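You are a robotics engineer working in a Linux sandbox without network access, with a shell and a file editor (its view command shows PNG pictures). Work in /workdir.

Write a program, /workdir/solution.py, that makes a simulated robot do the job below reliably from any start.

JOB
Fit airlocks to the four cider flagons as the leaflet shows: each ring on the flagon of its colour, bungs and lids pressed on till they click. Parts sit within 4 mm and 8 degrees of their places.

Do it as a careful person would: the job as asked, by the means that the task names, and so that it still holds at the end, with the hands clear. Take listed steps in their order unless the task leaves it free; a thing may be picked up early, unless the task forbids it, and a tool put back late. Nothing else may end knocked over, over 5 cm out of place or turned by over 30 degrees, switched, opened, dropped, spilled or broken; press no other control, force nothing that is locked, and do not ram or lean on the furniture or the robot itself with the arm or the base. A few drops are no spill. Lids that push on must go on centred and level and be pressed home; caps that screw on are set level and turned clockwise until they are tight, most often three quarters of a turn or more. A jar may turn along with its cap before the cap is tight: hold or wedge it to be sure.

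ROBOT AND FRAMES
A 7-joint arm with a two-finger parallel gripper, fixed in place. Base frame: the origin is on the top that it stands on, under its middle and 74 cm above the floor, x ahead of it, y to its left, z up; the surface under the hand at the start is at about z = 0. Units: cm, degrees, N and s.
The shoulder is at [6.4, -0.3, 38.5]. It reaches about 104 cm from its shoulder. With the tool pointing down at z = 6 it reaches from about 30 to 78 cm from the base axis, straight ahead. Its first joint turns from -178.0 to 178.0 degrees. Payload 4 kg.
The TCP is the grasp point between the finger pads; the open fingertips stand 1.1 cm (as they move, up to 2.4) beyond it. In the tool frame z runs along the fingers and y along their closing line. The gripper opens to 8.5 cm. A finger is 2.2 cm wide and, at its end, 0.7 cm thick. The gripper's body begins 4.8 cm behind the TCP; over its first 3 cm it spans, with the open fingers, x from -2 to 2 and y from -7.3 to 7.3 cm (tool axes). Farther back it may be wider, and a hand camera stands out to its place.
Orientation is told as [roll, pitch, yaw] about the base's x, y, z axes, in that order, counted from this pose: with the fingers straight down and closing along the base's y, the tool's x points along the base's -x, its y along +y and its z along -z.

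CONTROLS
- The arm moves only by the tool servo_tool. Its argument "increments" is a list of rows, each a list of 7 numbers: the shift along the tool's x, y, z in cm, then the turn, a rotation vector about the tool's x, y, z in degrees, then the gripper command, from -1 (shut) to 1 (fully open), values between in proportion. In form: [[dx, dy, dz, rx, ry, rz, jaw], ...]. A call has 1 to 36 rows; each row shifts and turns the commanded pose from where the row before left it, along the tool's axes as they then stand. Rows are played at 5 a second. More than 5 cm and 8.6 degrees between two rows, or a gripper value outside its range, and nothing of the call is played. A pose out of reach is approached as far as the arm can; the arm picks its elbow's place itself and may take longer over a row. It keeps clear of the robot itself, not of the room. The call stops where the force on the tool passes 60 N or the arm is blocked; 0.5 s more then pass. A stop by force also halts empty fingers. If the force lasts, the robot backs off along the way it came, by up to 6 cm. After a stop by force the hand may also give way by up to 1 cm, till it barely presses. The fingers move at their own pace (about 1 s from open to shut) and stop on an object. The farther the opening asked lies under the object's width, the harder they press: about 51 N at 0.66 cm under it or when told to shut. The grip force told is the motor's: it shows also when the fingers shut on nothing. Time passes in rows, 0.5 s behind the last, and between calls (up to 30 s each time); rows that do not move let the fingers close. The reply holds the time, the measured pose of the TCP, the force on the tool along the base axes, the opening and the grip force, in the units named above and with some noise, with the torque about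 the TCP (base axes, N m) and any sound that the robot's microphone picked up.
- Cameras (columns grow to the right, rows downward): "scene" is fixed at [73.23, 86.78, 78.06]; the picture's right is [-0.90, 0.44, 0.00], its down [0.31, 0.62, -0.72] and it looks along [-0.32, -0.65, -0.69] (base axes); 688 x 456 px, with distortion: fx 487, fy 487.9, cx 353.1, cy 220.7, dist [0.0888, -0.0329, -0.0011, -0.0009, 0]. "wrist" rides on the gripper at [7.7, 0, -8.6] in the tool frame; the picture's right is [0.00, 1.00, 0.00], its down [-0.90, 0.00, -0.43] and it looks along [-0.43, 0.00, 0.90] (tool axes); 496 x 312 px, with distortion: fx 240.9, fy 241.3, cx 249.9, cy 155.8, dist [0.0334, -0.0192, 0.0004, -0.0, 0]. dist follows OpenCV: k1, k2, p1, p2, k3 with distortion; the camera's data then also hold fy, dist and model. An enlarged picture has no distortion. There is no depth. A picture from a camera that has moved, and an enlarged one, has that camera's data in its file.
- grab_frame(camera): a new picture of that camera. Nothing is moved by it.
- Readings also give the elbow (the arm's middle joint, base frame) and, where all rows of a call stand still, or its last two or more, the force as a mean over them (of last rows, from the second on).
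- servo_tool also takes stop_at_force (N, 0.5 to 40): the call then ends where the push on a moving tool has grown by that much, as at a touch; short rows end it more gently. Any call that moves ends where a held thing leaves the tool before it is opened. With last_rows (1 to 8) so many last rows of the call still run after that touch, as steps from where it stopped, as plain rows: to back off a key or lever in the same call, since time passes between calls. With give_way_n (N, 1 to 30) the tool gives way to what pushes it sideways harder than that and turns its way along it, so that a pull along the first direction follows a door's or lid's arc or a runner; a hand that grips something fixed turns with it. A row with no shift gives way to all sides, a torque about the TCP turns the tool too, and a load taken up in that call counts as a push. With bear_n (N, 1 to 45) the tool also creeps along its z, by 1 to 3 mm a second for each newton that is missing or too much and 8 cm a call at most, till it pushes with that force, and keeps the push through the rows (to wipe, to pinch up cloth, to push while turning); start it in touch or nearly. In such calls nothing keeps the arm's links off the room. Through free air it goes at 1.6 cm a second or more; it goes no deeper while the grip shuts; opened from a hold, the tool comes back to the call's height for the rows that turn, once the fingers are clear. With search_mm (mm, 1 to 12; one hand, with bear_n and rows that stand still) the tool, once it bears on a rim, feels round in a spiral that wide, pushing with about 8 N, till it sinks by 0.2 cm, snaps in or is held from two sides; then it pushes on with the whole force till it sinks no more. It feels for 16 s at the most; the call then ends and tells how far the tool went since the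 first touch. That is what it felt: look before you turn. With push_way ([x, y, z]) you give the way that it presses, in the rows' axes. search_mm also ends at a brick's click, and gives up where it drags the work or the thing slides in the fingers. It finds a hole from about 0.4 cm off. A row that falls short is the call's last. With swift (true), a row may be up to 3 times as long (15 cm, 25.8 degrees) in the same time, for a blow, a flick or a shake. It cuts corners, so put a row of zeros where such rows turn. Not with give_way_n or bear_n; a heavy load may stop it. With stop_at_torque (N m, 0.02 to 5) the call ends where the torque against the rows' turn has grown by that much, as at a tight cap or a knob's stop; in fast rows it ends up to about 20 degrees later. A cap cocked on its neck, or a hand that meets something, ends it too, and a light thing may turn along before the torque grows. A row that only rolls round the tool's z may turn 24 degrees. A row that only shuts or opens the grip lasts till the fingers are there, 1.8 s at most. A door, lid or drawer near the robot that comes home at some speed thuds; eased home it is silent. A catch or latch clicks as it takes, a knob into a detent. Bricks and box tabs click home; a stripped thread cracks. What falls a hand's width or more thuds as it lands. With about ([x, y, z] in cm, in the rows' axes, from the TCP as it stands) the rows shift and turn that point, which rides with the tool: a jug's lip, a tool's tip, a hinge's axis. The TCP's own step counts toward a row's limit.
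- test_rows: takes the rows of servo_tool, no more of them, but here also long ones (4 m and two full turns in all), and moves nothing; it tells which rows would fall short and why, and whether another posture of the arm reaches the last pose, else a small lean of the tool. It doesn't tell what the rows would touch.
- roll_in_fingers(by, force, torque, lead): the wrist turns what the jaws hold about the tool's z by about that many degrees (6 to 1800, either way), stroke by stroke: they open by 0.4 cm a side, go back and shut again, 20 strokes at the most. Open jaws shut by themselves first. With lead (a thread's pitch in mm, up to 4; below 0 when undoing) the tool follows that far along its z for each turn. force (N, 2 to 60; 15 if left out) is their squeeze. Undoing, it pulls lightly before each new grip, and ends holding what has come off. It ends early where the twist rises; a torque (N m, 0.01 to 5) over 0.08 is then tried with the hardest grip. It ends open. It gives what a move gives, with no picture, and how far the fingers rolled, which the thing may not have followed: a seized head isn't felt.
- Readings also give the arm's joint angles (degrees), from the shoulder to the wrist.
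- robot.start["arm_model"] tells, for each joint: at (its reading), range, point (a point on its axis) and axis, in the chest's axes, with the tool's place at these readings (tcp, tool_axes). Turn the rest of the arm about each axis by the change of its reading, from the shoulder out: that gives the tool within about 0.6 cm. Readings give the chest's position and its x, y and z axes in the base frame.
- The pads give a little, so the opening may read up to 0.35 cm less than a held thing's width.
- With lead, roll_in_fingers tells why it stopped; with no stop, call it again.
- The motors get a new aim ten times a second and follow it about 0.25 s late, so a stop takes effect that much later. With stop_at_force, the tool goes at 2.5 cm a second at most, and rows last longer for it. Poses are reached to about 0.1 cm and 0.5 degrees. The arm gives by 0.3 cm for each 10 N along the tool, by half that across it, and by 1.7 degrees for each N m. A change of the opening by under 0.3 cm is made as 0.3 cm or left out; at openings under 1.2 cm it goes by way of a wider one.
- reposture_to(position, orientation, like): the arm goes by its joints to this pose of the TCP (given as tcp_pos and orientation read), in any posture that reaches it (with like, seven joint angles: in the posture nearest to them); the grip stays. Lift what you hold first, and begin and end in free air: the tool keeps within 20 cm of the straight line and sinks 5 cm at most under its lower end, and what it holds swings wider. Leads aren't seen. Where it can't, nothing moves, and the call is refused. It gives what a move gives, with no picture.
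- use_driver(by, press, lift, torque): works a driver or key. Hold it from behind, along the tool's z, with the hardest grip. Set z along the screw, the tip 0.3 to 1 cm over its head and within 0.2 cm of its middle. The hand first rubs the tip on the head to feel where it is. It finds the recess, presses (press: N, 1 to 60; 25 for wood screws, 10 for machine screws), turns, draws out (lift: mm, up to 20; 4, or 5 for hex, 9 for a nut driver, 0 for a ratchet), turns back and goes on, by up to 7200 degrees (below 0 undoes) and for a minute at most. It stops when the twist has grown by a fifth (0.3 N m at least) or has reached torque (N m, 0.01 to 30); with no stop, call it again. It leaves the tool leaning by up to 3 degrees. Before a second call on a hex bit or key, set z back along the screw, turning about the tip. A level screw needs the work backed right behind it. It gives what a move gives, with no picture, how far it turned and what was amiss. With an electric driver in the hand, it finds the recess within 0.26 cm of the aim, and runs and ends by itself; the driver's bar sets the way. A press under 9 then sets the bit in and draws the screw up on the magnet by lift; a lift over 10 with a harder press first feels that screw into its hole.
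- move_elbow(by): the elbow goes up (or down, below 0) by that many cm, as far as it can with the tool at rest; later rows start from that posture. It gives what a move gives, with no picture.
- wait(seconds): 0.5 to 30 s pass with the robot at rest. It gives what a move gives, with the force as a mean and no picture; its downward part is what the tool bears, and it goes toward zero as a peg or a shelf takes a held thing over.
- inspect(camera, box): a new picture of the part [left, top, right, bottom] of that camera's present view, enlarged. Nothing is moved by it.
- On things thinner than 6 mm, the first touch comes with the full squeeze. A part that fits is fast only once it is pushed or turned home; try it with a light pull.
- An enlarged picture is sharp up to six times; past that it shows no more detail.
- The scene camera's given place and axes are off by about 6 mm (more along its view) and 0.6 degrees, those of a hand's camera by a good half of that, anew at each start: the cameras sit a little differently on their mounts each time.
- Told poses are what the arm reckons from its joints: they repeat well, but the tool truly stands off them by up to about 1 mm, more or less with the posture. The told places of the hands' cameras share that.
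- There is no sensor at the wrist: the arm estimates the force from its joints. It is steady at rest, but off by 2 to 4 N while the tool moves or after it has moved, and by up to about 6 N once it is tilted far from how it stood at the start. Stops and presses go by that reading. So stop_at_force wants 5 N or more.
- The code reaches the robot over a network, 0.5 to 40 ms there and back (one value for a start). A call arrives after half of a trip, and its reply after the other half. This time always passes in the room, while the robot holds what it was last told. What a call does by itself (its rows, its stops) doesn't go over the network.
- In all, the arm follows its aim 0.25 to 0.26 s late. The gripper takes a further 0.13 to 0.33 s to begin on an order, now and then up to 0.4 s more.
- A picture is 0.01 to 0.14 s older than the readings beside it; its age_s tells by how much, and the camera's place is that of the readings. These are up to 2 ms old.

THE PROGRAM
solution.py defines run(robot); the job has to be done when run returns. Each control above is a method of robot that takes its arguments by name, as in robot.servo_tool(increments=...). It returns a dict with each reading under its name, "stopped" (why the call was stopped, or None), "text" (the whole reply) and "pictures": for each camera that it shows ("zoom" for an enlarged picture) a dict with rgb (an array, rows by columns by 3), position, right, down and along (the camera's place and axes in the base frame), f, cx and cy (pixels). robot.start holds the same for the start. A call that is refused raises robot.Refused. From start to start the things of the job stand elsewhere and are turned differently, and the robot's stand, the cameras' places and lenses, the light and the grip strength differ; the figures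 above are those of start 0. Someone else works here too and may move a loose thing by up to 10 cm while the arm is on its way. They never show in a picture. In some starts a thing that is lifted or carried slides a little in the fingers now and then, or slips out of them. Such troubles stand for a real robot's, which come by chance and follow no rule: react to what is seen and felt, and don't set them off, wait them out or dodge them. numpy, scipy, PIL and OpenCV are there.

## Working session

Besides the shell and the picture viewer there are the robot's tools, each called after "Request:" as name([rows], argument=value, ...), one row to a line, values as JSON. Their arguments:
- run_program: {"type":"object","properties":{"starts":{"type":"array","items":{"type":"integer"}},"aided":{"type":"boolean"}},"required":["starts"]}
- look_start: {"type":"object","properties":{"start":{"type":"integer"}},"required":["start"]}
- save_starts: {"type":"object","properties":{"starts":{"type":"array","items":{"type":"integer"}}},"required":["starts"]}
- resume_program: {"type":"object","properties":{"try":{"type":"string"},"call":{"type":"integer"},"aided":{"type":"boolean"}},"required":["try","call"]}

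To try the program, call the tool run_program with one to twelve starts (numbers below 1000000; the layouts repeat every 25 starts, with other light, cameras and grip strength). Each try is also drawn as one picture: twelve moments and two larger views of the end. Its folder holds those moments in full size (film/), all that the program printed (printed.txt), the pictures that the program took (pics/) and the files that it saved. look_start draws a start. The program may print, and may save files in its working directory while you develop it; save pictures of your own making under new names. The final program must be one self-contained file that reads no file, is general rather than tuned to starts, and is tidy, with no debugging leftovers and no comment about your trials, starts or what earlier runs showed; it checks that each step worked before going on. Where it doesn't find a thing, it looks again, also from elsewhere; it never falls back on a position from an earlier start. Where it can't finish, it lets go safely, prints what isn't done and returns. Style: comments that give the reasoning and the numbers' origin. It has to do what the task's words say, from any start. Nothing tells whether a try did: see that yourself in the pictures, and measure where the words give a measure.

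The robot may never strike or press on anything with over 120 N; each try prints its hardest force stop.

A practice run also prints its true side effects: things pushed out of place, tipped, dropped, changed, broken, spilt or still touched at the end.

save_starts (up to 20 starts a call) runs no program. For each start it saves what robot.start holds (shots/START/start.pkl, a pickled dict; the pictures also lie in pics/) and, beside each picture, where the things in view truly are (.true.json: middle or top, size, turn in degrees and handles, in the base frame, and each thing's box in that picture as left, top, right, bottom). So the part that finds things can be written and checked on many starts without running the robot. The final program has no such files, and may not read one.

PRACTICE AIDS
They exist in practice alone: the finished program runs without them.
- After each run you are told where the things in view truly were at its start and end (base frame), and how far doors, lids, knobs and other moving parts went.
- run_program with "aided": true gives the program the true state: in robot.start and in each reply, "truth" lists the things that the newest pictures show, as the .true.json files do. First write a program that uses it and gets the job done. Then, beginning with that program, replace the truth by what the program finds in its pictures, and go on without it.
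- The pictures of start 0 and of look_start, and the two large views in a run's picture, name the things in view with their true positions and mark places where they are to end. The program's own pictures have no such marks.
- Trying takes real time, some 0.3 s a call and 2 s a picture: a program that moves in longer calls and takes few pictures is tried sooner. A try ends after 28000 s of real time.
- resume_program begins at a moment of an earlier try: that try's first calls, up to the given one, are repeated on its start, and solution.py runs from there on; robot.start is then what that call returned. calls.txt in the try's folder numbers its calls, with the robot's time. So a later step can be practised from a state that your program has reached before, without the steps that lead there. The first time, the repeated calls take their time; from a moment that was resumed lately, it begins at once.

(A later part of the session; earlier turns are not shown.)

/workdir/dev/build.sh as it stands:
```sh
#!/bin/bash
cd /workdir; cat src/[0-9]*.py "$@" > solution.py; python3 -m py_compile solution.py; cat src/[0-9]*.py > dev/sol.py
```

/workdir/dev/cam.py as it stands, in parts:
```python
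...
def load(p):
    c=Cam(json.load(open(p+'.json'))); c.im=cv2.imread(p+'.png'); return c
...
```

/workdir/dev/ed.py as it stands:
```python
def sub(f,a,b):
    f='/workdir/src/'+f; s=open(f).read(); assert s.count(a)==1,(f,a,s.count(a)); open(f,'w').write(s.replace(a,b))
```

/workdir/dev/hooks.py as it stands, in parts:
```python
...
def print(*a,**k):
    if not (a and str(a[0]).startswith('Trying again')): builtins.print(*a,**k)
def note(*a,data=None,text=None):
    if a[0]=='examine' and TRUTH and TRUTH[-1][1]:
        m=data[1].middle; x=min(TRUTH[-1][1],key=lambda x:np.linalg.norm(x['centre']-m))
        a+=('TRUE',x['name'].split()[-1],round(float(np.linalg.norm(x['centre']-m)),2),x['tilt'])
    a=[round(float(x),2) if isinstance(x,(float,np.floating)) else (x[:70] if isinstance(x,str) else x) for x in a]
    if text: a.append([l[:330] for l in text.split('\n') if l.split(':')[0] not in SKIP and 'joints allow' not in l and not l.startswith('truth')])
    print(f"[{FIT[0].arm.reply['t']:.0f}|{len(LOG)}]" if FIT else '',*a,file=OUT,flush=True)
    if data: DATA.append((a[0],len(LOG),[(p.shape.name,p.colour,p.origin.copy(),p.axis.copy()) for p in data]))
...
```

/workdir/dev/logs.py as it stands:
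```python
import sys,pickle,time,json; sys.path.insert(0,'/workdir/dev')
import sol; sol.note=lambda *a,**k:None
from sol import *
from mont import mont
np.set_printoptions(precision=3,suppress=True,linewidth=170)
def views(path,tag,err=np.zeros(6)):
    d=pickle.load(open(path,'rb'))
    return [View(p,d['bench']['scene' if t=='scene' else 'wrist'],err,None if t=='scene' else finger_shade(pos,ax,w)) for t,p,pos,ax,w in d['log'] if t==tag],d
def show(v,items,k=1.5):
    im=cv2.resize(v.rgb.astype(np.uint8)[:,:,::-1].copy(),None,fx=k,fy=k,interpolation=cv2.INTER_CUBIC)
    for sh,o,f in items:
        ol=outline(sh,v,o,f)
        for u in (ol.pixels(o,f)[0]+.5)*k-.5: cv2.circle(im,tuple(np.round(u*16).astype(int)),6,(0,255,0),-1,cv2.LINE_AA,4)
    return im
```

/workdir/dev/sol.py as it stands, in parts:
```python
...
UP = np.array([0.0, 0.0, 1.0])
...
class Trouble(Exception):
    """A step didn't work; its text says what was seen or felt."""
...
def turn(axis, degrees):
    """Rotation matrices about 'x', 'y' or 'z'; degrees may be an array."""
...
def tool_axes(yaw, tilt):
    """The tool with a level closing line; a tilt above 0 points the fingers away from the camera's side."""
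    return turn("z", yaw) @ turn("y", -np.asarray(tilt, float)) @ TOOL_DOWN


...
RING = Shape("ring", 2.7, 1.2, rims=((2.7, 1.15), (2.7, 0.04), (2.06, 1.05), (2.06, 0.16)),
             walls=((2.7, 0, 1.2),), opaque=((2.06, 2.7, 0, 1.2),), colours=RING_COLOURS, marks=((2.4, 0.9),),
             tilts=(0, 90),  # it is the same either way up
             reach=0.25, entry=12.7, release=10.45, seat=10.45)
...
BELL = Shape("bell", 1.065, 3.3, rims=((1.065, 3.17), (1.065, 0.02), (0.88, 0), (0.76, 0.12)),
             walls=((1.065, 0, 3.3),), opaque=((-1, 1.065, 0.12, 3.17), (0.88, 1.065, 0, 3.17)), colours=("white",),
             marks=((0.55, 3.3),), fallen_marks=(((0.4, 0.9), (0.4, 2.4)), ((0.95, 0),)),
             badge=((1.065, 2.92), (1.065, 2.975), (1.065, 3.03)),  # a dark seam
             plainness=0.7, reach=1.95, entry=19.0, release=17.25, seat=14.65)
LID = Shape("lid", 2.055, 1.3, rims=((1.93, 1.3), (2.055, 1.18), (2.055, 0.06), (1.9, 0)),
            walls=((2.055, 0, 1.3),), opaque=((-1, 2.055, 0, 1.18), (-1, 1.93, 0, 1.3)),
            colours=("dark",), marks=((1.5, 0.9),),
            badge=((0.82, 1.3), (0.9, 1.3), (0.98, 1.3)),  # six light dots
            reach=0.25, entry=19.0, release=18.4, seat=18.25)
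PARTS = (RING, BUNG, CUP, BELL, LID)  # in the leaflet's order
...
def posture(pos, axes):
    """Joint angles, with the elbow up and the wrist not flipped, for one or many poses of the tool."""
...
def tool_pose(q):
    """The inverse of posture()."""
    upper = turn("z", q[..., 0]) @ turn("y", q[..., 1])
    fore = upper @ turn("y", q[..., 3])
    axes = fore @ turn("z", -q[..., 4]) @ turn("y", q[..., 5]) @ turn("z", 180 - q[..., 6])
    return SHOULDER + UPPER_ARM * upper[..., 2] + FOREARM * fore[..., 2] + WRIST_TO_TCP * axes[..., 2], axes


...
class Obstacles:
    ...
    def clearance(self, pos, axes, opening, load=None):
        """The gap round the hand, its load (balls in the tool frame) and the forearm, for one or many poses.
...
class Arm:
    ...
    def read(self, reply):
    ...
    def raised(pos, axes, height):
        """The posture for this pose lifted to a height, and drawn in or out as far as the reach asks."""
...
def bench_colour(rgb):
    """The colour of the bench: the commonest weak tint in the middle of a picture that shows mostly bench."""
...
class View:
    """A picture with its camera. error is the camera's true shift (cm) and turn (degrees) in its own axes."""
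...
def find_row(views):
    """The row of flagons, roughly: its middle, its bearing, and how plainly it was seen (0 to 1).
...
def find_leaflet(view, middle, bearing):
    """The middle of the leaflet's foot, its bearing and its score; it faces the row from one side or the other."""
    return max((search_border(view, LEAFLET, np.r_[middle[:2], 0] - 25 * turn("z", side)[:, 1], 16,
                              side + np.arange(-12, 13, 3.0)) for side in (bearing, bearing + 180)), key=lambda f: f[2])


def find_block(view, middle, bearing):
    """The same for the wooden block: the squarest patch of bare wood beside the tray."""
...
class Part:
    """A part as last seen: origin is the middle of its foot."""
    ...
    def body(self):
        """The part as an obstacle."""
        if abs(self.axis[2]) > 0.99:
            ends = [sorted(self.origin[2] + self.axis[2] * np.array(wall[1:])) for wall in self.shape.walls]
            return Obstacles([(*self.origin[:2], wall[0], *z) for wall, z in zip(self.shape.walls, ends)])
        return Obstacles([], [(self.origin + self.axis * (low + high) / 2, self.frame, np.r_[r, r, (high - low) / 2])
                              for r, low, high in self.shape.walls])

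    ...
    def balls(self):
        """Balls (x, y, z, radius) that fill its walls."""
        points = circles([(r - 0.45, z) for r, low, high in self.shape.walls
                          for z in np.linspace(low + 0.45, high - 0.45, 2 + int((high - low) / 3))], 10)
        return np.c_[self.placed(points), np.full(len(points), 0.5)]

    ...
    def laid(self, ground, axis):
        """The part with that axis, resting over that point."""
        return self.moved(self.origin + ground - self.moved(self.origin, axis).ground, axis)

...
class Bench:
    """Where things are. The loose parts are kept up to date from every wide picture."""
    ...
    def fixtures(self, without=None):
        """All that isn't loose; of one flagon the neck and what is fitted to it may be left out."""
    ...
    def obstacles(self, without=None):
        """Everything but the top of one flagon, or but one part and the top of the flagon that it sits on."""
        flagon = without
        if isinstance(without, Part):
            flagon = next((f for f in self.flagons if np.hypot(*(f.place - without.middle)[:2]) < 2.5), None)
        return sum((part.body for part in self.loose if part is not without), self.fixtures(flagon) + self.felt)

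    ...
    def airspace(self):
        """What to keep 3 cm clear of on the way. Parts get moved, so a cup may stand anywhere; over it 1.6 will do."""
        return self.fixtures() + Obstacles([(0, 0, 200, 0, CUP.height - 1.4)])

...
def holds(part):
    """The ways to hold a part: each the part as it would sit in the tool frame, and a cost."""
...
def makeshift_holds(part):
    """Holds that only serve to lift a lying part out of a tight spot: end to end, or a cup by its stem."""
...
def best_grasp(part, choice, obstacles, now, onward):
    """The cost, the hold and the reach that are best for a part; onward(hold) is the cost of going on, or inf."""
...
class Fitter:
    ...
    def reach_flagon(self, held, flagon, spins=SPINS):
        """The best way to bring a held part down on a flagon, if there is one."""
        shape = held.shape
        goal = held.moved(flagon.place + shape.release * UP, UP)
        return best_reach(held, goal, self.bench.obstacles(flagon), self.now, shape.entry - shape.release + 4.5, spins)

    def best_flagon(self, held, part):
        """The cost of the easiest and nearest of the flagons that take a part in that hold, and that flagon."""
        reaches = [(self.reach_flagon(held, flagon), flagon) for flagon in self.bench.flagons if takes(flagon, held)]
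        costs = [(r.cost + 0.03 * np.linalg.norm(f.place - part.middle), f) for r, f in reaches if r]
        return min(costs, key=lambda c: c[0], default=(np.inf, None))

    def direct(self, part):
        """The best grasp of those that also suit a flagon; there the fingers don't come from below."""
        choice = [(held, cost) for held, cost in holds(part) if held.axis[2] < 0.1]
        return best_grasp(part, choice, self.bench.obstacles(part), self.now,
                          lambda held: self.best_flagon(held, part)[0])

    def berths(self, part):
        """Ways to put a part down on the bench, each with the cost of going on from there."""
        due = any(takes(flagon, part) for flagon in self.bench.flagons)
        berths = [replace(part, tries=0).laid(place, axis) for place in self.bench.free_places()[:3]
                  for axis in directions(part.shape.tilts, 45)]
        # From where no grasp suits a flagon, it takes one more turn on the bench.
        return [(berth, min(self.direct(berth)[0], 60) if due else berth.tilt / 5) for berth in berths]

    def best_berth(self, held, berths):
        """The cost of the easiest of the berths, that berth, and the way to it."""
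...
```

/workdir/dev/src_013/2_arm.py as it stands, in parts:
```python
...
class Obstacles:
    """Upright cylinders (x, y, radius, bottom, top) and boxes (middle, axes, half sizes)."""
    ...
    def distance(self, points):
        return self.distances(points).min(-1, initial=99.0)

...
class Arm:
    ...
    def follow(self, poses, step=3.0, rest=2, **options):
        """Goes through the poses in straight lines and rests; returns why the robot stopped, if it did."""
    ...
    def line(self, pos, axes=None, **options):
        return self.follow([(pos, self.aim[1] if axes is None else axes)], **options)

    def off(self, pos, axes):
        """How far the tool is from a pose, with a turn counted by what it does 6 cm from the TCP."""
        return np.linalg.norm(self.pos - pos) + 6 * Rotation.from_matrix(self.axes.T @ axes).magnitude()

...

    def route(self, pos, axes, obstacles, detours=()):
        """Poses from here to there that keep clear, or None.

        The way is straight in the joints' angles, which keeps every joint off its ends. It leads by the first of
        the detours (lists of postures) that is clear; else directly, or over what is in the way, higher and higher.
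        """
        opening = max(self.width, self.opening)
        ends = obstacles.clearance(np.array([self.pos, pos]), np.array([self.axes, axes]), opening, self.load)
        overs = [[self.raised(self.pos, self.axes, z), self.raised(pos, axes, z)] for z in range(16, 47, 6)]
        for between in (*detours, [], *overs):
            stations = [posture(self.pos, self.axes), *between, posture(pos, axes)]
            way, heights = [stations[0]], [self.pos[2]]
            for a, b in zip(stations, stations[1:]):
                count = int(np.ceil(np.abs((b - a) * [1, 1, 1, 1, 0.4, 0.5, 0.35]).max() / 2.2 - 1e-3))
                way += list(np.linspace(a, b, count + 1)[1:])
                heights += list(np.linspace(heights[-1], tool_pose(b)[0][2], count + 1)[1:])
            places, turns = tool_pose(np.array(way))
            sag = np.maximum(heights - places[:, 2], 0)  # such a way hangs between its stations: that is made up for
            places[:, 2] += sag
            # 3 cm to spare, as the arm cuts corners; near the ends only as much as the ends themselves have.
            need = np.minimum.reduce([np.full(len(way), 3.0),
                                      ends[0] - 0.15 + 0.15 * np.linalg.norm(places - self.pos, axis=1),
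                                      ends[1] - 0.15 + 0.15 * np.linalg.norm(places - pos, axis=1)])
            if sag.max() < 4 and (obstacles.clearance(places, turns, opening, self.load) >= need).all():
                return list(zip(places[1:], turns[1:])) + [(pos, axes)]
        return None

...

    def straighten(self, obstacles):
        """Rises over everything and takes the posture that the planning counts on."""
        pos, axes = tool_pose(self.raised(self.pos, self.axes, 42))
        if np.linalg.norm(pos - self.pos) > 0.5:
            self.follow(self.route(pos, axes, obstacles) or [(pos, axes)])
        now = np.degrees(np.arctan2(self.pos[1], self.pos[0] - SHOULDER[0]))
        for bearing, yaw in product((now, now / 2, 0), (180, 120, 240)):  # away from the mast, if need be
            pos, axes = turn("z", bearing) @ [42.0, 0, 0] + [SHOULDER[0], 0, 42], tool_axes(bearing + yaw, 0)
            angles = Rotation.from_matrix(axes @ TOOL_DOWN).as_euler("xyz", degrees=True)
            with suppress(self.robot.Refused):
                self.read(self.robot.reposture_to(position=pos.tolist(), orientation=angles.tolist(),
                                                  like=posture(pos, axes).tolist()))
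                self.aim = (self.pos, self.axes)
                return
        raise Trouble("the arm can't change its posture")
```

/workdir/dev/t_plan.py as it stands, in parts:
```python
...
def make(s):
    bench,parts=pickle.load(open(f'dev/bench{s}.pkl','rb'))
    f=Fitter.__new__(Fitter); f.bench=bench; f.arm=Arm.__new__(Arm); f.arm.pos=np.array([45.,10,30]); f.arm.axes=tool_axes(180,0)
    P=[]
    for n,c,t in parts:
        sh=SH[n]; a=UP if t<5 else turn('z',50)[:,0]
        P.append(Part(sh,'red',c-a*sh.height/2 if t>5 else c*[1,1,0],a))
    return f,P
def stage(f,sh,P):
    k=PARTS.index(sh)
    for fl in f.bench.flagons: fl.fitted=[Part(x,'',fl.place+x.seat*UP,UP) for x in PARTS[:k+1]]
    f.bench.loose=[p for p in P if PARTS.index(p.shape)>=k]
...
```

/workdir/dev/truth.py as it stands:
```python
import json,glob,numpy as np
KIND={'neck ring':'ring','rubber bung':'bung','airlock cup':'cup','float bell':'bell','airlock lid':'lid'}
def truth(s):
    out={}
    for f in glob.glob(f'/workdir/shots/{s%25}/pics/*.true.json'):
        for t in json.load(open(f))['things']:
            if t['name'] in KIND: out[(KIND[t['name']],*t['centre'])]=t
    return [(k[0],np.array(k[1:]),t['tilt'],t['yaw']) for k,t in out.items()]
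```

```bash
cd /workdir && for s in 34 36; do echo == $s; grep -n -B3 -A1 "no clear way" runs/013_start$s/dev.txt | cut -c1-220 | head -24; done; for s in 26 28 31 34 35; do echo == $s; grep -B2 -A1 STRAIGHTEN runs/013_start$s/dev.txt | cut -c1-200 | head -12; done; cat dev/replay.py; cat dev/t_route.py
```

```text
== 34
156-[1054|119] fitted lid [-0.04  0.01 -0.1 ] [0. 0. 1.] 0.97
157-[1054|119] plan lid [14.39  5.75  0.65] 0.0 1.0 8.95
158-[1054|119] STRAIGHTEN [47.87 22.43 29.13] [47.88 22.39 29.08] []
159:[1061|119] TROUBLE there is no clear way for the hand [43.01 19.85 42.03] []
160-[1061|119] plan lid [14.39  5.75  0.65] 0.0 1.0 9.13
161-[1061|119] STRAIGHTEN [43.01 19.85 42.03] [43.01 19.85 42.03] []
162:[1062|119] TROUBLE there is no clear way for the hand [43.03 19.86 42.  ] []
163-[1062|119] plan lid [14.39  5.75  0.65] 0.0 1.0 10.52
164-[1062|119] STRAIGHTEN [43.03 19.86 42.  ] [43.03 19.86 42.  ] []
165:[1063|119] TROUBLE there is no clear way for the hand [43.03 19.86 42.01] []
166-[1063|119] plan lid [14.39  5.75  0.65] 0.0 1.0 11.02
167-[1063|119] STRAIGHTEN [43.03 19.86 42.01] [43.03 19.86 42.01] []
168:[1064|119] TROUBLE there is no clear way for the hand [43.03 19.86 42.01] []
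169-[1064|119] plan lid [14.39  5.75  0.65] 0.0 1.0 9.45
170-[1064|119] STRAIGHTEN [43.03 19.86 42.01] [43.03 19.86 42.01] []
171:[1066|119] TROUBLE there is no clear way for the hand [43.03 19.86 42.01] []
172-[1066|119] plan lid [14.39  5.75  0.65] 0.0 1.0 12.25
173-[1066|119] STRAIGHTEN [43.03 19.86 42.01] [43.03 19.86 42.01] []
174:[1067|119] TROUBLE there is no clear way for the hand [43.03 19.86 42.01] []
175-[1067|119] plan lid [14.39  5.75  0.65] 0.0 1.0 10.41
176-[1067|119] STRAIGHTEN [43.03 19.86 42.01] [43.03 19.86 42.01] []
177:[1068|119] TROUBLE there is no clear way for the hand [43.03 19.86 42.01] []
178-[1068|119] plan lid [14.39  5.75  0.65] 0.0 1.0 11.55
== 36
168-[1143|134] fitted lid [-0.02  0.04 -0.03] [0. 0. 1.] 0.95
169-[1143|134] plan lid [ 42.4  -36.31   0.65] 0.0 0.92 2.44
170-[1143|134] STRAIGHTEN [44.32  4.71 29.1 ] [44.35  4.65 29.05] []
171:[1150|134] TROUBLE there is no clear way for the hand [47.75  4.91 41.99] []
172-[1150|134] plan lid [ 42.4  -36.31   0.65] 0.0 0.92 3.43
173-[1150|134] STRAIGHTEN [47.75  4.91 41.99] [47.75  4.91 41.99] []
174:[1152|134] TROUBLE there is no clear way for the hand [47.74  4.93 41.99] []
175-[1152|134] plan lid [ 42.4  -36.31   0.65] 0.0 0.92 3.54
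176-[1152|134] STRAIGHTEN [47.74  4.93 41.99] [47.74  4.93 41.99] []
177:[1154|134] TROUBLE there is no clear way for the hand [47.74  4.93 41.98] []
178-[1154|134] plan lid [ 42.4  -36.31   0.65] 0.0 0.92 3.07
179-[1154|134] STRAIGHTEN [47.74  4.93 41.98] [47.74  4.93 41.98] []
180:[1156|134] TROUBLE there is no clear way for the hand [47.74  4.93 41.98] []
181-[1156|134] plan lid [ 42.4  -36.31   0.65] 0.0 0.92 3.98
182-[1156|134] STRAIGHTEN [47.74  4.93 41.98] [47.74  4.93 41.98] []
183:[1158|134] TROUBLE there is no clear way for the hand [47.74  4.93 41.99] []
184-[1158|134] plan lid [ 42.4  -36.31   0.65] 0.0 0.92 3.07
185-[1158|134] STRAIGHTEN [47.74  4.93 41.99] [47.74  4.93 41.99] []
186:[1160|134] TROUBLE there is no clear way for the hand [47.74  4.93 41.99] []
187-[1160|134] plan lid [ 42.4  -36.31   0.65] 0.0 0.92 4.13
== 26
[567|67] hover cup [73.23 15.91  1.81] [ 0.05  0.09 -0.  ] [-0.68 -0.74 -0.01] 0.76
[578|67] grip None [ 1.  0. -0.] [0.08 0.11 0.12] 3.36 31.2 [-2.   1.4  2.9]
[581|67] STRAIGHTEN [69.56 11.65 12.98] [69.62 11.69 13.08] []
[598|68] held cup [ 0.26 -0.03  0.12] 1.02 0.81 3.36
--
[611|69] fitted cup [ 0.17 -0.17 -0.18] [-0.  0.  1.] 1.0
[611|69] plan cup [35.28 35.53  3.9 ] 0.0 0.86 1.66
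[611|69] STRAIGHTEN [60.41 23.12 25.71] [60.36 23.2  25.69] []
[629|71] hover cup [35.28 35.53 -0.  ] [-0.11 -0.02 -0.  ] [-0. -0.  1.] 0.79
== 28
[558|71] hover cup [70.06 30.66  1.57] [ 0.08 -0.03  0.  ] [-0.58  0.81  0.05] 0.68
[570|71] grip None [ 0.71  0.   -0.71] [ 0.07 -0.13 -0.05] 3.41 24.5 [0.  0.6 1.8]
[572|71] STRAIGHTEN [65.95 36.2  12.71] [66.04 36.08 12.66] []
[587|72] target 8 -1.5 [-0.01  0.01  0.  ] 0.97
== 31
[784|98] hover cup [78.93  4.33  1.68] [-0.04  0.07 -0.  ] [-0.91 -0.42  0.01] 0.73
[795|98] grip None [-0.87  0.   -0.5 ] [-0.02 -0.    0.15] 3.39 34.6 [-0.3  0.1  0.5]
[797|98] STRAIGHTEN [72.81  1.55 12.8 ] [72.82  1.56 12.95] []
[809|99] held cup [-0.05 -0.02  0.03] 1.4 0.82 3.39
--
[1041|133] hover bell [38.1  35.32  1.06] [-0.09  0.04  0.  ] [ 0.7  -0.72  0.01] 0.78 1.21 -1.52
[1051|133] grip None [ 0.87  0.   -0.5 ] [-0.01  0.03  0.  ] 2.13 34.4 [0.7 0.5 1.2]
[1054|133] STRAIGHTEN [40.87 32.42 12.77] [40.85 32.45 12.72] []
[1068|134] target 8 -1.5 [-0.08  0.01  0.  ] 0.9
== 34
[1054|119] fitted lid [-0.04  0.01 -0.1 ] [0. 0. 1.] 0.97
[1054|119] plan lid [14.39  5.75  0.65] 0.0 1.0 8.95
[1054|119] STRAIGHTEN [47.87 22.43 29.13] [47.88 22.39 29.08] []
[1061|119] TROUBLE there is no clear way for the hand [43.01 19.85 42.03] []
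[1061|119] plan lid [14.39  5.75  0.65] 0.0 1.0 9.13
[1061|119] STRAIGHTEN [43.01 19.85 42.03] [43.01 19.85 42.03] []
[1062|119] TROUBLE there is no clear way for the hand [43.03 19.86 42.  ] []
[1062|119] plan lid [14.39  5.75  0.65] 0.0 1.0 10.52
[1062|119] STRAIGHTEN [43.03 19.86 42.  ] [43.03 19.86 42.  ] []
[1063|119] TROUBLE there is no clear way for the hand [43.03 19.86 42.01] []
[1063|119] plan lid [14.39  5.75  0.65] 0.0 1.0 11.02
[1063|119] STRAIGHTEN [43.03 19.86 42.01] [43.03 19.86 42.01] []
== 35
[342|43] hover bung [94.49 36.45 -0.  ] [-0.05 -0.06  0.  ] [0. 0. 1.] 0.98
[352|43] grip None [ 0.79  0.   -0.61] [-0.08 -0.06  0.07] 3.33 19.6 [-1.9 -1.1  2.5]
[354|43] STRAIGHTEN [93.52 35.69 13.78] [93.43 35.67 13.77] []
[368|44] target 6 -1.5 [-0.    0.03 -0.01] 0.82
import sys; sys.path.insert(0,'/workdir/dev')
from logs import *
from truth import truth
def setup(run,s):
    d=pickle.load(open(f'runs/{run}_start{s}/log.pkl','rb'))
    st=pickle.load(open(f'shots/{s%25}/start.pkl','rb')); v=View(st['pictures']['scene'],bench_colour(st['pictures']['scene']['rgb']))
    o,b,sc=find_row([v]); L=find_leaflet(v,o,b); B=find_block(v,o,b)
    bench=Bench(o,L[1],L[:2],B[:2])
    for fl,p in zip(bench.flagons,d['necks']): fl.place=p
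    vs=[(t,View(p,d['bench']['wrist'],d['error'],finger_shade(pos,ax,w))) for t,p,pos,ax,w in d['log']]
    return d,bench,vs
if __name__=='__main__':
    d,bench,vs=setup(sys.argv[1],int(sys.argv[2]))
    print([(k,c,t,y) for k,c,t,y in truth(int(sys.argv[2])) if t>5])
    for i,(t,v) in enumerate(vs,1):
        if 'dist' not in v.picture: continue
        before=list(bench.loose); bench.update(v)
        gone=[p for p in before if p not in bench.loose]; new=[p for p in bench.loose if p not in before]
        f=lambda p:f"{p} {p.middle[:2].round().astype(int)} z{p.axis[2]:.0f} s{p.score:.2f}"
        if gone or (new and i>14) or any(p.axis[2]<.9 for p in new): print(i,t,'GONE',[f(p)+f" now {p.sought(v,.8,bench.obstacles(p)).score:.2f} px{v.project(p.middle).round()}" for p in gone],'NEW',[f(p) for p in new if i>14 or p.axis[2]<.9])
import sys; sys.path.insert(0,'/workdir/dev')
from t_plan import *
import collections
rng=np.random.default_rng(int(sys.argv[1])); C=collections.Counter(); BAD=[]
for s in map(int,sys.argv[2:]):
    f,P=make(s); f.bench.dismissed=[]; f.bench.felt=Obstacles(); mid,ax=f.bench.row; n=0
    while n<12:
        sh=PARTS[rng.integers(5)]; u,v=rng.uniform(-40,40),rng.uniform(-26,22); c=mid+ax@[u,v,0]
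        tilt=rng.choice(sh.tilts[1:])
        p=Part(sh,'red',np.zeros(3),UP).laid(c,turn('z',rng.uniform(0,360))@turn('y',tilt)@UP)
        stage(f,sh,[q for q in P if q.body.distance(p.balls[:,:3]).min()>2.5]+[p])
        g=f.bench.fixtures().distance(p.balls[:,:3]).min()-.45
        if not 0<g or f.bench.fixtures().distance(c+np.arange(3,30)[:,None]*UP).min()<-.5: continue
        n+=1; fl=f.bench.flagons[rng.integers(4)]; fl.fitted=fl.fitted[:-1]; fl.colour='red'
        arm=f.arm; arm.pos,arm.axes=np.array([45.,0,30]),tool_axes(180,0); arm.load=None
        cost,h,r=f.direct(p)
        if h is None:
            b=f.berths(p); cost,h,r=best_grasp(p,holds(p)+makeshift_holds(p),f.bench.obstacles(p),f.now,lambda h:f.best_berth(h,b)[0])
            if h is None: C['none']+=1; continue
            r2=f.best_berth(h,b)[2]
        else: r2=f.reach_flagon(h,f.best_flagon(h,p)[1])
        air=f.bench.airspace(); arm.width=arm.opening=r.opening
        for tag,(a,b_,load) in dict(to=((arm.pos,arm.axes),(r.pos+r.back,r.axes),None),carry=((r.pos+r.back,r.axes),(r2.pos+r2.back,r2.axes),h.balls),home=((r2.pos+r2.back,r2.axes),(arm.pos,arm.axes),None)).items():
            arm.pos,arm.axes=a; arm.load=load; w=arm.route(*b_,air)
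            C[tag,w is not None]+=1
            if w is None: BAD.append((a,b_,load,air,arm.width)); print(s,tag,sh.name,tilt,a[0].round(),posture(*a).round(),b_[0].round(),posture(*b_).round(),air.clearance(np.array([a[0],b_[0]]),np.array([a[1],b_[1]]),arm.width,load).round(1))
print(C); pickle.dump(BAD,open('/tmp/bad.pkl','wb'))
```

```bash
cd /workdir && cat dev/t_plan.py | head -30; cat > dev/t_r2.py <<'E'
import sys; sys.path.insert(0,'/workdir/dev')
from t_plan import *
import replay
def mk(run,s):
    d=pickle.load(open(f'runs/{run}_start{s}/log.pkl','rb'))
    t,p,pos,ax,w=d['log'][0]
    v=View(p,bench_colour(p['rgb']))
    o,b,sc=find_row([v]); L=find_leaflet(v,o,b); B=find_block(v,o,b)
    bench=Bench(o,L[1],L[:2],B[:2])
    for fl,q in zip(bench.flagons,d['necks']): fl.place=q
    return d,bench
def why(arm,pos,axes,obstacles,detours=()):
    opening = max(arm.width, arm.opening)
    ends = obstacles.clearance(np.array([arm.pos, pos]), np.array([arm.axes, axes]), opening, arm.load)
    print('ends',ends,posture(arm.pos,arm.axes).round(),posture(pos,axes).round())
    overs = [[arm.raised(arm.pos, arm.axes, z), arm.raised(pos, axes, z)] for z in range(16, 47, 6)]
    for between in (*detours, [], *overs):
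        stations = [posture(arm.pos, arm.axes), *between, posture(pos, axes)]
        way, heights = [stations[0]], [arm.pos[2]]
        for a, b in zip(stations, stations[1:]):
            count = int(np.ceil(np.abs((b - a) * [1, 1, 1, 1, 0.4, 0.5, 0.35]).max() / 2.2 - 1e-3))
            way += list(np.linspace(a, b, count + 1)[1:])
            heights += list(np.linspace(heights[-1], tool_pose(b)[0][2], count + 1)[1:])
        places, turns = tool_pose(np.array(way))
        sag = np.maximum(heights - places[:, 2], 0); places[:, 2] += sag
        need = np.minimum.reduce([np.full(len(way), 3.0), ends[0] - 0.15 + 0.15 * np.linalg.norm(places - arm.pos, axis=1), ends[1] - 0.15 + 0.15 * np.linalg.norm(places - pos, axis=1)])
        g=obstacles.clearance(places, turns, opening, arm.load)-need
        print(len(way),'sag',sag.max().round(1),'worst',g.min().round(2),g.argmin(),places[g.argmin()].round(1))
if __name__=='__main__':
  for s,c,i in ((36,(42.4,-36.31),134),(34,(14.39,5.75),119)):
    d,bench=mk('013',s); f,P=make(0); f.bench=bench
    for fl in bench.flagons:
        fl.fitted=[Part(sh,'red',fl.place+sh.seat*UP,UP) for sh in PARTS[:4]]
    p=Part(LID,'dark',np.array([*c,0.]),UP); bench.loose=[p]
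    _,_,f.arm.pos,f.arm.axes,f.arm.width=d['log'][i-1]; f.arm.load=None
    cost,h,r=f.direct(p); f.arm.opening=r.opening; print(cost,r.pos,r.back)
    why(f.arm,r.pos+r.back,r.axes,bench.airspace())
E
OMP_NUM_THREADS=1 python3 dev/t_r2.py
```

```text
import sys; sys.path.insert(0,'/workdir/dev')
from logs import *
import types
SH={p.name:p for p in PARTS}
def make(s):
    bench,parts=pickle.load(open(f'dev/bench{s}.pkl','rb'))
    f=Fitter.__new__(Fitter); f.bench=bench; f.arm=Arm.__new__(Arm); f.arm.pos=np.array([45.,10,30]); f.arm.axes=tool_axes(180,0)
    P=[]
    for n,c,t in parts:
        sh=SH[n]; a=UP if t<5 else turn('z',50)[:,0]
        P.append(Part(sh,'red',c-a*sh.height/2 if t>5 else c*[1,1,0],a))
    return f,P
def stage(f,sh,P):
    k=PARTS.index(sh)
    for fl in f.bench.flagons: fl.fitted=[Part(x,'',fl.place+x.seat*UP,UP) for x in PARTS[:k+1]]
    f.bench.loose=[p for p in P if PARTS.index(p.shape)>=k]
def plan(f,p,fl):
    keep=fl.fitted; fl.fitted=keep[:-1]
    c,h,r=f.direct(p,[fl]); tag='direct'
    if h is None:
        c,h,r=best_grasp(p,f.bench.obstacles(p),f.now,lambda h:0); tag='detour' if h else 'NONE'
    fl.fitted=keep
    return tag,c,h,r
if __name__=='__main__':
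  rng=np.random.default_rng(int(sys.argv[1]))
  for s in map(int,sys.argv[2:]):
    f,P=make(s); out=[]; t=time.time()
    for p in P:
        stage(f,p.shape,P); tag,c,h,r=plan(f,p,f.bench.flagons[rng.integers(4)])
        if c>9 or tag!='direct': out.append(f'{p.shape.name}{p.middle[:2].round()} {tag} {c:.0f}')Traceback (most recent call last):
  File "/workdir/dev/t_r2.py", line 36, in <module>
    cost,h,r=f.direct(p); f.arm.opening=r.opening; print(cost,r.pos,r.back)
                                        ^^^^^^^^^
AttributeError: 'NoneType' object has no attribute 'opening'
```

```bash
cd /workdir && cat > /tmp/a.py <<'E'
import sys; sys.path.insert(0,'/workdir/dev')
from t_r2 import *
for s in (36,34):
    d,bench=mk('013',s); print(bench.row, bench.leaflet, bench.block, d['log'][0][0])
E
OMP_NUM_THREADS=1 python3 /tmp/a.py; grep -h "rig\|survey" runs/013_start36/dev.txt runs/013_start34/dev.txt | cut -c1-300
```

```text
(array([41.027,  1.391,  0.   ]), array([[ 0.706, -0.708,  0.   ],
       [ 0.708,  0.706,  0.   ],
       [ 0.   ,  0.   ,  1.   ]])) (array([ 49.701, -19.145,   0.   ]), np.float64(42.0)) (array([67.731, 14.974,  0.   ]), np.float64(44.0)) look_from
(array([44.607, 19.075,  0.   ]), array([[ 0.709, -0.705,  0.   ],
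       [ 0.705,  0.709,  0.   ],
       [ 0.   ,  0.   ,  1.   ]])) (array([48.42 , 14.464,  0.   ]), np.float64(45.5)) (array([69.752, 31.224,  0.   ]), np.float64(45.0)) look_from
[0|0] rig 0.69 0.85 0.85
[93|15] survey [ 0.08 -0.03 -0.01  0.23 -0.1   0.15] [('green', [31.1, -8.6]), ('yellow', [37.8, -1.9]), ('blue', [44.4, 4.7]), ('red', [51.1, 11.3])] [4, 4, 4, 4, 4] []
[0|0] rig 0.64 0.76 0.87
[92|14] survey [ 0.05 -0.09 -0.23 -0.44 -0.09 -0.34] [('green', [34.7, 9.1]), ('yellow', [41.3, 15.8]), ('blue', [48.0, 22.4]), ('red', [54.6, 29.0])] [4, 4, 4, 4, 4] []
```

```bash
cd /workdir && ls shots | tr '\n' ' ' && python3 - <<'E'
import re
s=open('dev/t_r2.py').read()
s=s.replace("    t,p,pos,ax,w=d['log'][0]\n","    p=pickle.load(open(f'shots/{s%25}/start.pkl','rb'))['pictures']['scene']\n")
open('dev/t_r2.py','w').write(s)
E
OMP_NUM_THREADS=1 python3 dev/t_r2.py
```

```text
0 1 10 11 12 2 3 4 5 6 7 8 9 3.1206276794269368 [ 42.376 -36.491   2.624] [-0.169 -1.286  9.85 ]
ends [8.274 1.613] [  7.  18.   0. 108.   0.  54. -22.] [-50.  51.  -0.  84.  -7.  51. -43.]
27 sag 0.0 worst -3.74 23 [ 45.2 -32.9  14.9]
29 sag 0.0 worst -3.43 24 [ 44.2 -34.5  17.3]
31 sag 0.0 worst -1.51 24 [ 44.2 -34.5  22.7]
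33 sag 0.1 worst -1.13 29 [ 42.6 -38.2  20.2]
37 sag 0.3 worst -1.31 33 [ 43.1 -38.5  21.7]
44 sag 0.5 worst -1.57 39 [ 43.6 -39.   22.5]
54 sag 0.7 worst -1.79 48 [ 44.2 -39.6  23. ]
8.150136251899102 [15.177  5.424  2.704] [ 6.983 -2.892  9.85 ]
ends [8.314 3.159] [ 28.  29.   0.  91.  -0.  60. -43.] [ -8.  45.  -0. 127. -13.  45.  -3.]
18 sag 3.9 worst -4.82 11 [33.7  5.7 18.4]
21 sag 3.4 worst -3.73 11 [33.3  5.5 20.6]
26 sag 2.6 worst -0.05 12 [31.1  4.5 24.1]
29 sag 1.9 worst -0.05 27 [22.5  2.6 14. ]
36 sag 1.6 worst -0.15 34 [22.6  2.6 14. ]
41 sag 1.4 worst -0.25 39 [22.8  2.6 14.2]
47 sag 1.4 worst -0.35 45 [23.   2.6 14.4]
```

```bash
cd /workdir && cat dev/ed.py && python3 - <<'E'
import sys; sys.path.insert(0,'dev')
from ed import sub
s=open('src/2_arm.py').read()
a=s.index("    def route(self"); b=s.index("    def straighten(self")
new='''    def route(self, pos, axes, obstacles, detours=(), spare=3.0):
        """Poses from here to there that keep clear with that much to spare, or None.

        The way is straight in the joints' angles, which keeps every joint off its ends. It leads by the first of
        the detours (lists of postures) that is clear; else directly, or over what is in the way, higher and higher.
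        """
        opening = max(self.width, self.opening)
        ends = obstacles.clearance(np.array([self.pos, pos]), np.array([self.axes, axes]), opening, self.load)
        overs = [[self.raised(self.pos, self.axes, z), self.raised(pos, axes, z)] for z in range(16, 47, 6)]
        for between in (*detours, [], *overs):
            stations = [posture(self.pos, self.axes), *between, posture(pos, axes)]
            way, heights = [stations[0]], [self.pos[2]]
            for a, b in zip(stations, stations[1:]):
                count = int(np.ceil(np.abs((b - a) * [1, 1, 1, 1, 0.4, 0.5, 0.35]).max() / 2.2 - 1e-3))
                way += list(np.linspace(a, b, count + 1)[1:])
                heights += list(np.linspace(heights[-1], tool_pose(b)[0][2], count + 1)[1:])
            places, turns = tool_pose(np.array(way))
            # Such a way hangs between its stations. That is made up for, as far as the joints' reserve allows.
            places[:, 2] += np.clip(heights - places[:, 2], 0, 4)
            # Near its ends, only as much room is asked for as the ends themselves have.
            need = np.minimum.reduce([np.full(len(way), spare),
                                      ends[0] - 0.15 + 0.15 * np.linalg.norm(places - self.pos, axis=1),
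                                      ends[1] - 0.15 + 0.15 * np.linalg.norm(places - pos, axis=1)])
            if (obstacles.clearance(places, turns, opening, self.load) >= need).all():
                return list(zip(places[1:], turns[1:])) + [(pos, axes)]
        return None

    def fly(self, pos, axes, obstacles, detours=()):
        """Follows a clear way to a pose, and tells whether there was one.

        The arm cuts corners the more the faster it goes, so it takes a narrow way slowly.
        """
        for spare, step in ((3.0, 4.5), (1.0, 1.2)):
            poses = self.route(pos, axes, obstacles, detours, spare)
            if poses:
                note('narrow',pos) if spare < 2 else 0
                self.follow(poses, step=step, rest=3)
                return True
        return False

    def travel(self, pos, axes, obstacles, detours=()):
        """Goes to a pose in free air and comes to rest there; if that fails, it tries anew from high up."""
        for attempt in range(3):
            if attempt:
                self.straighten(obstacles)
            if not self.fly(pos, axes, obstacles, () if attempt else detours):
                if attempt:
                    raise Trouble("there is no clear way for the hand")
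            elif not self.reply["stopped"] and self.off(pos, axes) > 0.5:
                self.aim = (self.pos, self.axes)
                self.fly(pos, axes, obstacles)
            if self.off(pos, axes) < 1.0:
                return
        raise Trouble("the arm doesn't reach its pose")

'''
s=s[:a]+new+s[b:]
s=s.replace('''        if np.linalg.norm(pos - self.pos) > 0.5:
            self.follow(self.route(pos, axes, obstacles) or [(pos, axes)])
''','''        if np.linalg.norm(pos - self.pos) > 0.5 and not self.fly(pos, axes, obstacles):
            self.line(pos, axes, step=0.5, stop_at_force=10)
''')
open('src/2_arm.py','w').write(s)
E
dev/build.sh dev/hooks.py; cat > dev/t_route.py <<'E'
import sys; sys.path.insert(0,'/workdir/dev')
from t_plan import *
import collections
rng=np.random.default_rng(int(sys.argv[1])); C=collections.Counter(); BAD=[]
for s in map(int,sys.argv[2:]):
    f,P=make(s); f.bench.dismissed=[]; f.bench.felt=Obstacles(); mid,ax=f.bench.row; n=0
    while n<30:
        sh=PARTS[rng.integers(5)]; u,v=rng.uniform(-48,48),rng.uniform(-34,30); c=mid+ax@[u,v,0]
        tilt=rng.choice(sh.tilts[1:]) if n%3==0 else 0
        p=Part(sh,'red',np.zeros(3),UP).laid(c,turn('z',rng.uniform(0,360))@turn('y',tilt)@UP)
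        stage(f,sh,[q for q in P if q.body.distance(p.balls[:,:3]).min()>2.5]+[p])
        g=f.bench.fixtures().distance(p.balls[:,:3]).min()-.45
        col=f.bench.fixtures().distance(c+np.arange(3,30)[:,None]*UP).min()
        if not 0<g or col<-.5 or (n%3 and col>9) or np.hypot(*c[:2])>98: continue
        n+=1; fl=f.bench.flagons[rng.integers(4)]; fl.fitted=fl.fitted[:-1]; fl.colour='red'
        arm=f.arm; arm.pos,arm.axes=np.array([45.,0,30]),tool_axes(180,0); arm.load=None
        cost,h,r=f.direct(p)
        if h is None:
            b=f.berths(p); cost,h,r=best_grasp(p,holds(p)+makeshift_holds(p),f.bench.obstacles(p),f.now,lambda h:f.best_berth(h,b)[0])
            if h is None: C['none']+=1; print(s,'none',sh.name,tilt,c.round(),round(u),round(v),round(g,1)); continue
            r2=f.best_berth(h,b)[2]
        else: r2=f.reach_flagon(h,f.best_flagon(h,p)[1])
        air=f.bench.airspace(); arm.width=arm.opening=r.opening
        for tag,(a,b_,load) in dict(to=((arm.pos,arm.axes),(r.pos+r.back,r.axes),None),carry=((r.pos+r.back,r.axes),(r2.pos+r2.back,r2.axes),h.balls),home=((r2.pos+r2.back,r2.axes),(arm.pos,arm.axes),None)).items():
            arm.pos,arm.axes=a; arm.load=load; w=arm.route(*b_,air); k='wide'
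            if w is None: w=arm.route(*b_,air,spare=1.0); k='narrow' if w else 'NONE'
            C[tag,k]+=1
            if w is None: BAD.append((a,b_,load,air,arm.width)); print(s,tag,sh.name,tilt,a[0].round(),posture(*a).round(),b_[0].round(),posture(*b_).round(),air.clearance(np.array([a[0],b_[0]]),np.array([a[1],b_[1]]),arm.width,load).round(1))
print(C); pickle.dump(BAD,open(f'/tmp/bad{sys.argv[1]}.pkl','wb'))
E
export OMP_NUM_THREADS=1; (timeout 550 python3 dev/t_route.py 1 0 1 2 > /tmp/r1.txt 2>&1 &  timeout 550 python3 dev/t_route.py 2 4 5 7 > /tmp/r2.txt 2>&1; wait); cat /tmp/r1.txt /tmp/r2.txt
```

```text
def sub(f,a,b):
    f='/workdir/src/'+f; s=open(f).read(); assert s.count(a)==1,(f,a,s.count(a)); open(f,'w').write(s.replace(a,b))
1 none bell 90 [78. 15.  0.] 21 -16 0.0
1 none bung 71 [96. 13.  0.] 32 -30 13.4
2 none lid 0 [ 13. -14.   0.] -22 9 1.8
Counter({('to', 'wide'): 87, ('carry', 'wide'): 87, ('home', 'wide'): 87, 'none': 3})
4 none bell 0 [39. 10.  0.] -21 -3 0.0
4 to lid 0 [45.  0. 30.] [  0.  18.   0. 106.  -0.  56.  -0.] [ 59. -15.  12.] [-20.  51.  -0.  82. -10.  48. 109.] [19.9  0.7]
4 carry lid 0 [ 59. -15.  12.] [-20.  51.  -0.  82. -10.  48. 109.] [55. 29. 26.] [31. 37.  0. 82.  0. 54. -1.] [0.7 4.5]
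Counter({('home', 'wide'): 89, ('to', 'wide'): 87, ('carry', 'wide'): 87, 'none': 1, ('to', 'NONE'): 1, ('carry', 'NONE'): 1, ('to', 'narrow'): 1, ('carry', 'narrow'): 1})
```

```bash
cd /workdir && cat > /tmp/a.py <<'E'
import sys; sys.path.insert(0,'/workdir/dev')
from t_r2 import *
f,P=make(0); arm=f.arm
for a,b,load,air,w in pickle.load(open('/tmp/bad2.pkl','rb'))[:1]:
    arm.pos,arm.axes=a; arm.load=load; arm.width=arm.opening=w
    why(arm,*b,air)
    for z in range(0,30,2): print(z, air.clearance(b[0]+z*UP,b[1],w).round(1),end='; ')
E
OMP_NUM_THREADS=1 python3 /tmp/a.py
```

```text
ends [19.904  0.71 ] [  0.  18.   0. 106.  -0.  56.  -0.] [-20.  51.  -0.  82. -10.  48. 109.]
19 sag 0.0 worst -0.69 16 [ 58.1 -12.6  14.9]
21 sag 0.0 worst -0.53 17 [ 58.4 -13.7  17. ]
22 sag 0.0 worst -0.79 19 [ 59.1 -14.7  17.2]
24 sag 0.1 worst -1.02 21 [ 59.4 -14.8  17.6]
27 sag 0.2 worst -1.32 24 [ 59.8 -14.8  18.6]
35 sag 0.4 worst -1.67 31 [ 60.4 -15.   20. ]
44 sag 0.7 worst -2.15 39 [ 61.2 -15.1  20.9]
0 0.7; 2 0.6; 4 0.6; 6 0.9; 8 1.7; 10 2.5; 12 3.4; 14 4.3; 16 5.5; 18 6.3; 20 7.3; 22 8.5; 24 9.8; 26 9.8; 28 9.8; 
```

```bash
cd /workdir && python3 - <<'E'
import sys; sys.path.insert(0,'dev')
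from ed import sub
sub('2_arm.py','''        overs = [[self.raised(self.pos, self.axes, z), self.raised(pos, axes, z)] for z in range(16, 47, 6)]
''','''        ups, downs = ([self.raised(*pose, z) for z in range(16, 47, 6)] for pose in ((self.pos, self.axes), (pos, axes)))
        overs = [ups[:i + 1] + downs[i::-1] for i in range(len(ups))]
''')
sub('2_arm.py','''            need = np.minimum.reduce([np.full(len(way), spare),
                                      ends[0] - 0.15 + 0.15 * np.linalg.norm(places - self.pos, axis=1),
                                      ends[1] - 0.15 + 0.15 * np.linalg.norm(places - pos, axis=1)])
''','''            away = np.linalg.norm(places[:, None] - [self.pos, pos], axis=-1)
            need = np.minimum((ends - 0.15 + 0.017 * spare ** 2 * away).min(1), spare)
''')
E
dev/build.sh dev/hooks.py; export OMP_NUM_THREADS=1; (timeout 550 python3 dev/t_route.py 3 0 1 2 > /tmp/r1.txt 2>&1 &  timeout 550 python3 dev/t_route.py 2 4 5 7 > /tmp/r2.txt 2>&1; wait); cat /tmp/r1.txt /tmp/r2.txt
```

```text
2 none bell 0 [ 14. -19.   0.] -21 4 0.0
Counter({('to', 'wide'): 89, ('carry', 'wide'): 89, ('home', 'wide'): 89, 'none': 1})
4 none bell 0 [39. 10.  0.] -21 -3 0.0
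4 to lid 0 [45.  0. 30.] [  0.  18.   0. 106.  -0.  56.  -0.] [ 59. -15.  12.] [-20.  51.  -0.  82. -10.  48. 109.] [19.9  0.7]
4 carry lid 0 [ 59. -15.  12.] [-20.  51.  -0.  82. -10.  48. 109.] [55. 29. 26.] [31. 37.  0. 82.  0. 54. -1.] [0.7 4.5]
Counter({('home', 'wide'): 89, ('to', 'wide'): 88, ('carry', 'wide'): 88, 'none': 1, ('to', 'NONE'): 1, ('carry', 'NONE'): 1})
```

```bash
cd /workdir && grep -n -B8 -A10 "can't get at" runs/013_start27/dev.txt | cut -c1-200 | head -50; echo; grep -n -B8 -A8 "can't get at" runs/013_start37/dev.txt | cut -c1-200 | head -40; grep -h "TROUBLE" runs/013_start*/dev.txt | grep -v "no clear way" | cut -c1-110
```

```text
94-[679|83] target 4 -1.5 [ 0.1  -0.06 -0.  ] 0.81
95-[682|84] held cup [-0.02 -0.09  0.  ] 0.31 0.84 3.31
96-[686|84] down stop [0.06 0.07 2.32] [1.5 0.2 0.7] 3.31 4
97-[691|84] feel [0.01 0.02 0.04] [1.5 0.4 0.3] ['the tool went since the first touch: [-0.05, -0.02, -2.31]', 'stopped in row 2: it sank and bears again, or is held from two sides; the commanded pose
98-[691|85] held cup [0.03 0.   0.01] 0.29 0.84 3.31
99-[696|86] fitted cup [0.   0.   0.04] [0. 0. 1.] 0.88
100-[696|86] plan cup [69.28 19.12  3.9 ] 0.0 0.81 inf
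101-[696|86] move cup [69.28 19.12  3.9 ] 0.0 inf
102:[696|86] TROUBLE the fingers can't get at the cup [34.2  -5.58 27.3 ] []
103-[720|90] examine cup [69.38 19.86  3.9 ] 0.0 0.92 -> [69.42 19.82  3.9 ] 0.11 0.88 TRUE cup 0.11 0
104-[720|90] plan cup [69.42 19.82  3.9 ] 0.11 0.88 3.03
105-[729|92] hover cup [69.42 19.81 -0.  ] [ 0.03  0.01 -0.  ] [-0.  0.  1.] 0.88
106-[739|92] grip None [ 0.13  0.   -0.99] [-0.    0.07 -0.06] 3.36 28.1 [2.7 1.9 0.2]
107-[753|93] target 4 -1.5 [ 0.07 -0.04  0.  ] 0.92
108-[756|94] held cup [-0.04  0.01 -0.06] 0.63 0.87 3.36
109-[764|94] down stop [-0.02 -0.02  0.06] [ 4.4  0.7 -0.2] 3.36 4
110-[768|95] fitted cup [-0.01 -0.01  0.05] [-0.  0.  1.] 0.86
[1063|118] TROUBLE the part has left the fingers [64.99  5.45 18.94] ['heard: thud', 'stopped in row 19: the h
[367|43] TROUBLE the fingers didn't get the bung [ 34.35 -36.39  13.76] []
[625|77] TROUBLE there is less room round the cup than it seemed [ 76.31 -26.95  16.76] []
[131|18] TROUBLE the fingers didn't get the red ring [29.26 29.97 11.99] []
[213|28] TROUBLE the fingers didn't get the red ring [37.32 16.82 12.09] []
[761|91] TROUBLE the part has left the fingers [78.89  6.08 17.15] ['heard: thud', 'stopped in row 4: the held
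[845|103] TROUBLE the part has left the fingers [60.38 23.96 27.72] ['heard: thud', 'stopped in row 5: the hel
[118|18] TROUBLE the fingers didn't get the blue ring [70.05 41.2  12.3 ] []
[130|18] TROUBLE the fingers met something by the yellow ring [45.64 25.07 12.13] []
[1097|121] TROUBLE the part has left the fingers [47.65  6.38 12.6 ] ['heard: thud', 'stopped in row 33: the h
[780|88] TROUBLE the fingers didn't get the bell [52.32 -4.92 14.21] []
[128|18] TROUBLE the fingers didn't get the yellow ring [ 28.6  -18.18  12.26] []
[216|29] TROUBLE the part has left the fingers [ 38.42 -21.69  12.35] ['heard: thud', 'stopped in row 3: the h
[696|86] TROUBLE the fingers can't get at the cup [34.2  -5.58 27.3 ] []
```

```bash
cd /workdir && cat > /tmp/a.py <<'E'
import sys; sys.path.insert(0,'/workdir/dev')
from t_plan import *
f,P=make(2); f.bench.dismissed=[]; f.bench.felt=Obstacles()
print(f.bench.row[0], f.bench.leaflet)
for sh in (LID,RING,BELL):
  print(sh.name)
  for y in (-22,-18,-14,-8,0,8,16,22,26):
    row=[]
    for x in (4,8,11,13,14,16):
        c=np.array([x,y,0.]); p=Part(sh,'red',c,UP); stage(f,sh,[p]); fl=f.bench.flagons[1]; fl.fitted=fl.fitted[:-1]; fl.colour='red'
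        if f.bench.fixtures().distance(p.balls[:,:3]).min()<.5: row.append('  --'); continue
        cost,h,r=f.direct(p); row.append(f'{cost:4.0f}')
    print(f'{y:4}',*row)
E
OMP_NUM_THREADS=1 timeout 550 python3 /tmp/a.py; cat > /tmp/b.py <<'E'
import sys; sys.path.insert(0,'/workdir/dev')
import json,glob,numpy as np
from truth import truth
for s in range(13):
    T=truth(s); print(s,[(k,c[:2].round().astype(int).tolist()) for k,c,t,y in T if c[0]<19 and k.split()[-1] in('ring','bung','cup','bell','lid')])
E
python3 /tmp/b.py
```

```text
[ 35.004 -22.881   0.   ] (array([ 27.615, -47.829,   0.   ]), np.float64(1.2241633494731186))
lid
 -22    4    4    5    9   --   --
 -18    5    5    8  inf   --   --
 -14   14   13  inf   15   13   11
  -8   --   --   10    8    7    7
   0   --   --   --    8    8    7
   8   --   --   10    8    8    7
  16  inf  inf   11    7    6    6
  22    8    8    7    6    5    4
  26    4    4    4    4    4    4
ring
 -22    5    5    6   --   --   --
 -18    6    6   11   --   --   --
 -14   14   15  inf  inf  inf   14
  -8   --   --   11    8    8    7
   0   --   --   --    9    9    8
   8   --   --   11    9    8    8
  16  inf  inf   11    8    7    6
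  22    9    8    8    7    6    5
  26    5    5    5    5    4    4
bell
 -22    4    3    4    8   15   --
 -18    4    4    5   14  inf   --
 -14   17   17   19    9    8    8
  -8   --  inf   14    7    6    5
   0   --   --   14    7    7    6
   8   --  inf   14    7    6    6
  16  inf  inf   14    6    5    5
  22    8    8    4    4    4    4
  26    4    4    3    3    3    3
0 [('ring', [18, -4]), ('ring', [15, -19])]
1 []
2 [('ring', [-12, -38]), ('ring', [8, -16]), ('lid', [6, -36]), ('lid', [16, -35])]
3 []
4 []
5 [('ring', [17, 3]), ('ring', [14, -30])]
6 [('ring', [16, -10])]
7 []
8 []
9 [('lid', [14, 6])]
10 []
11 [('lid', [16, 9])]
12 [('ring', [18, 1]), ('lid', [15, -28])]
```

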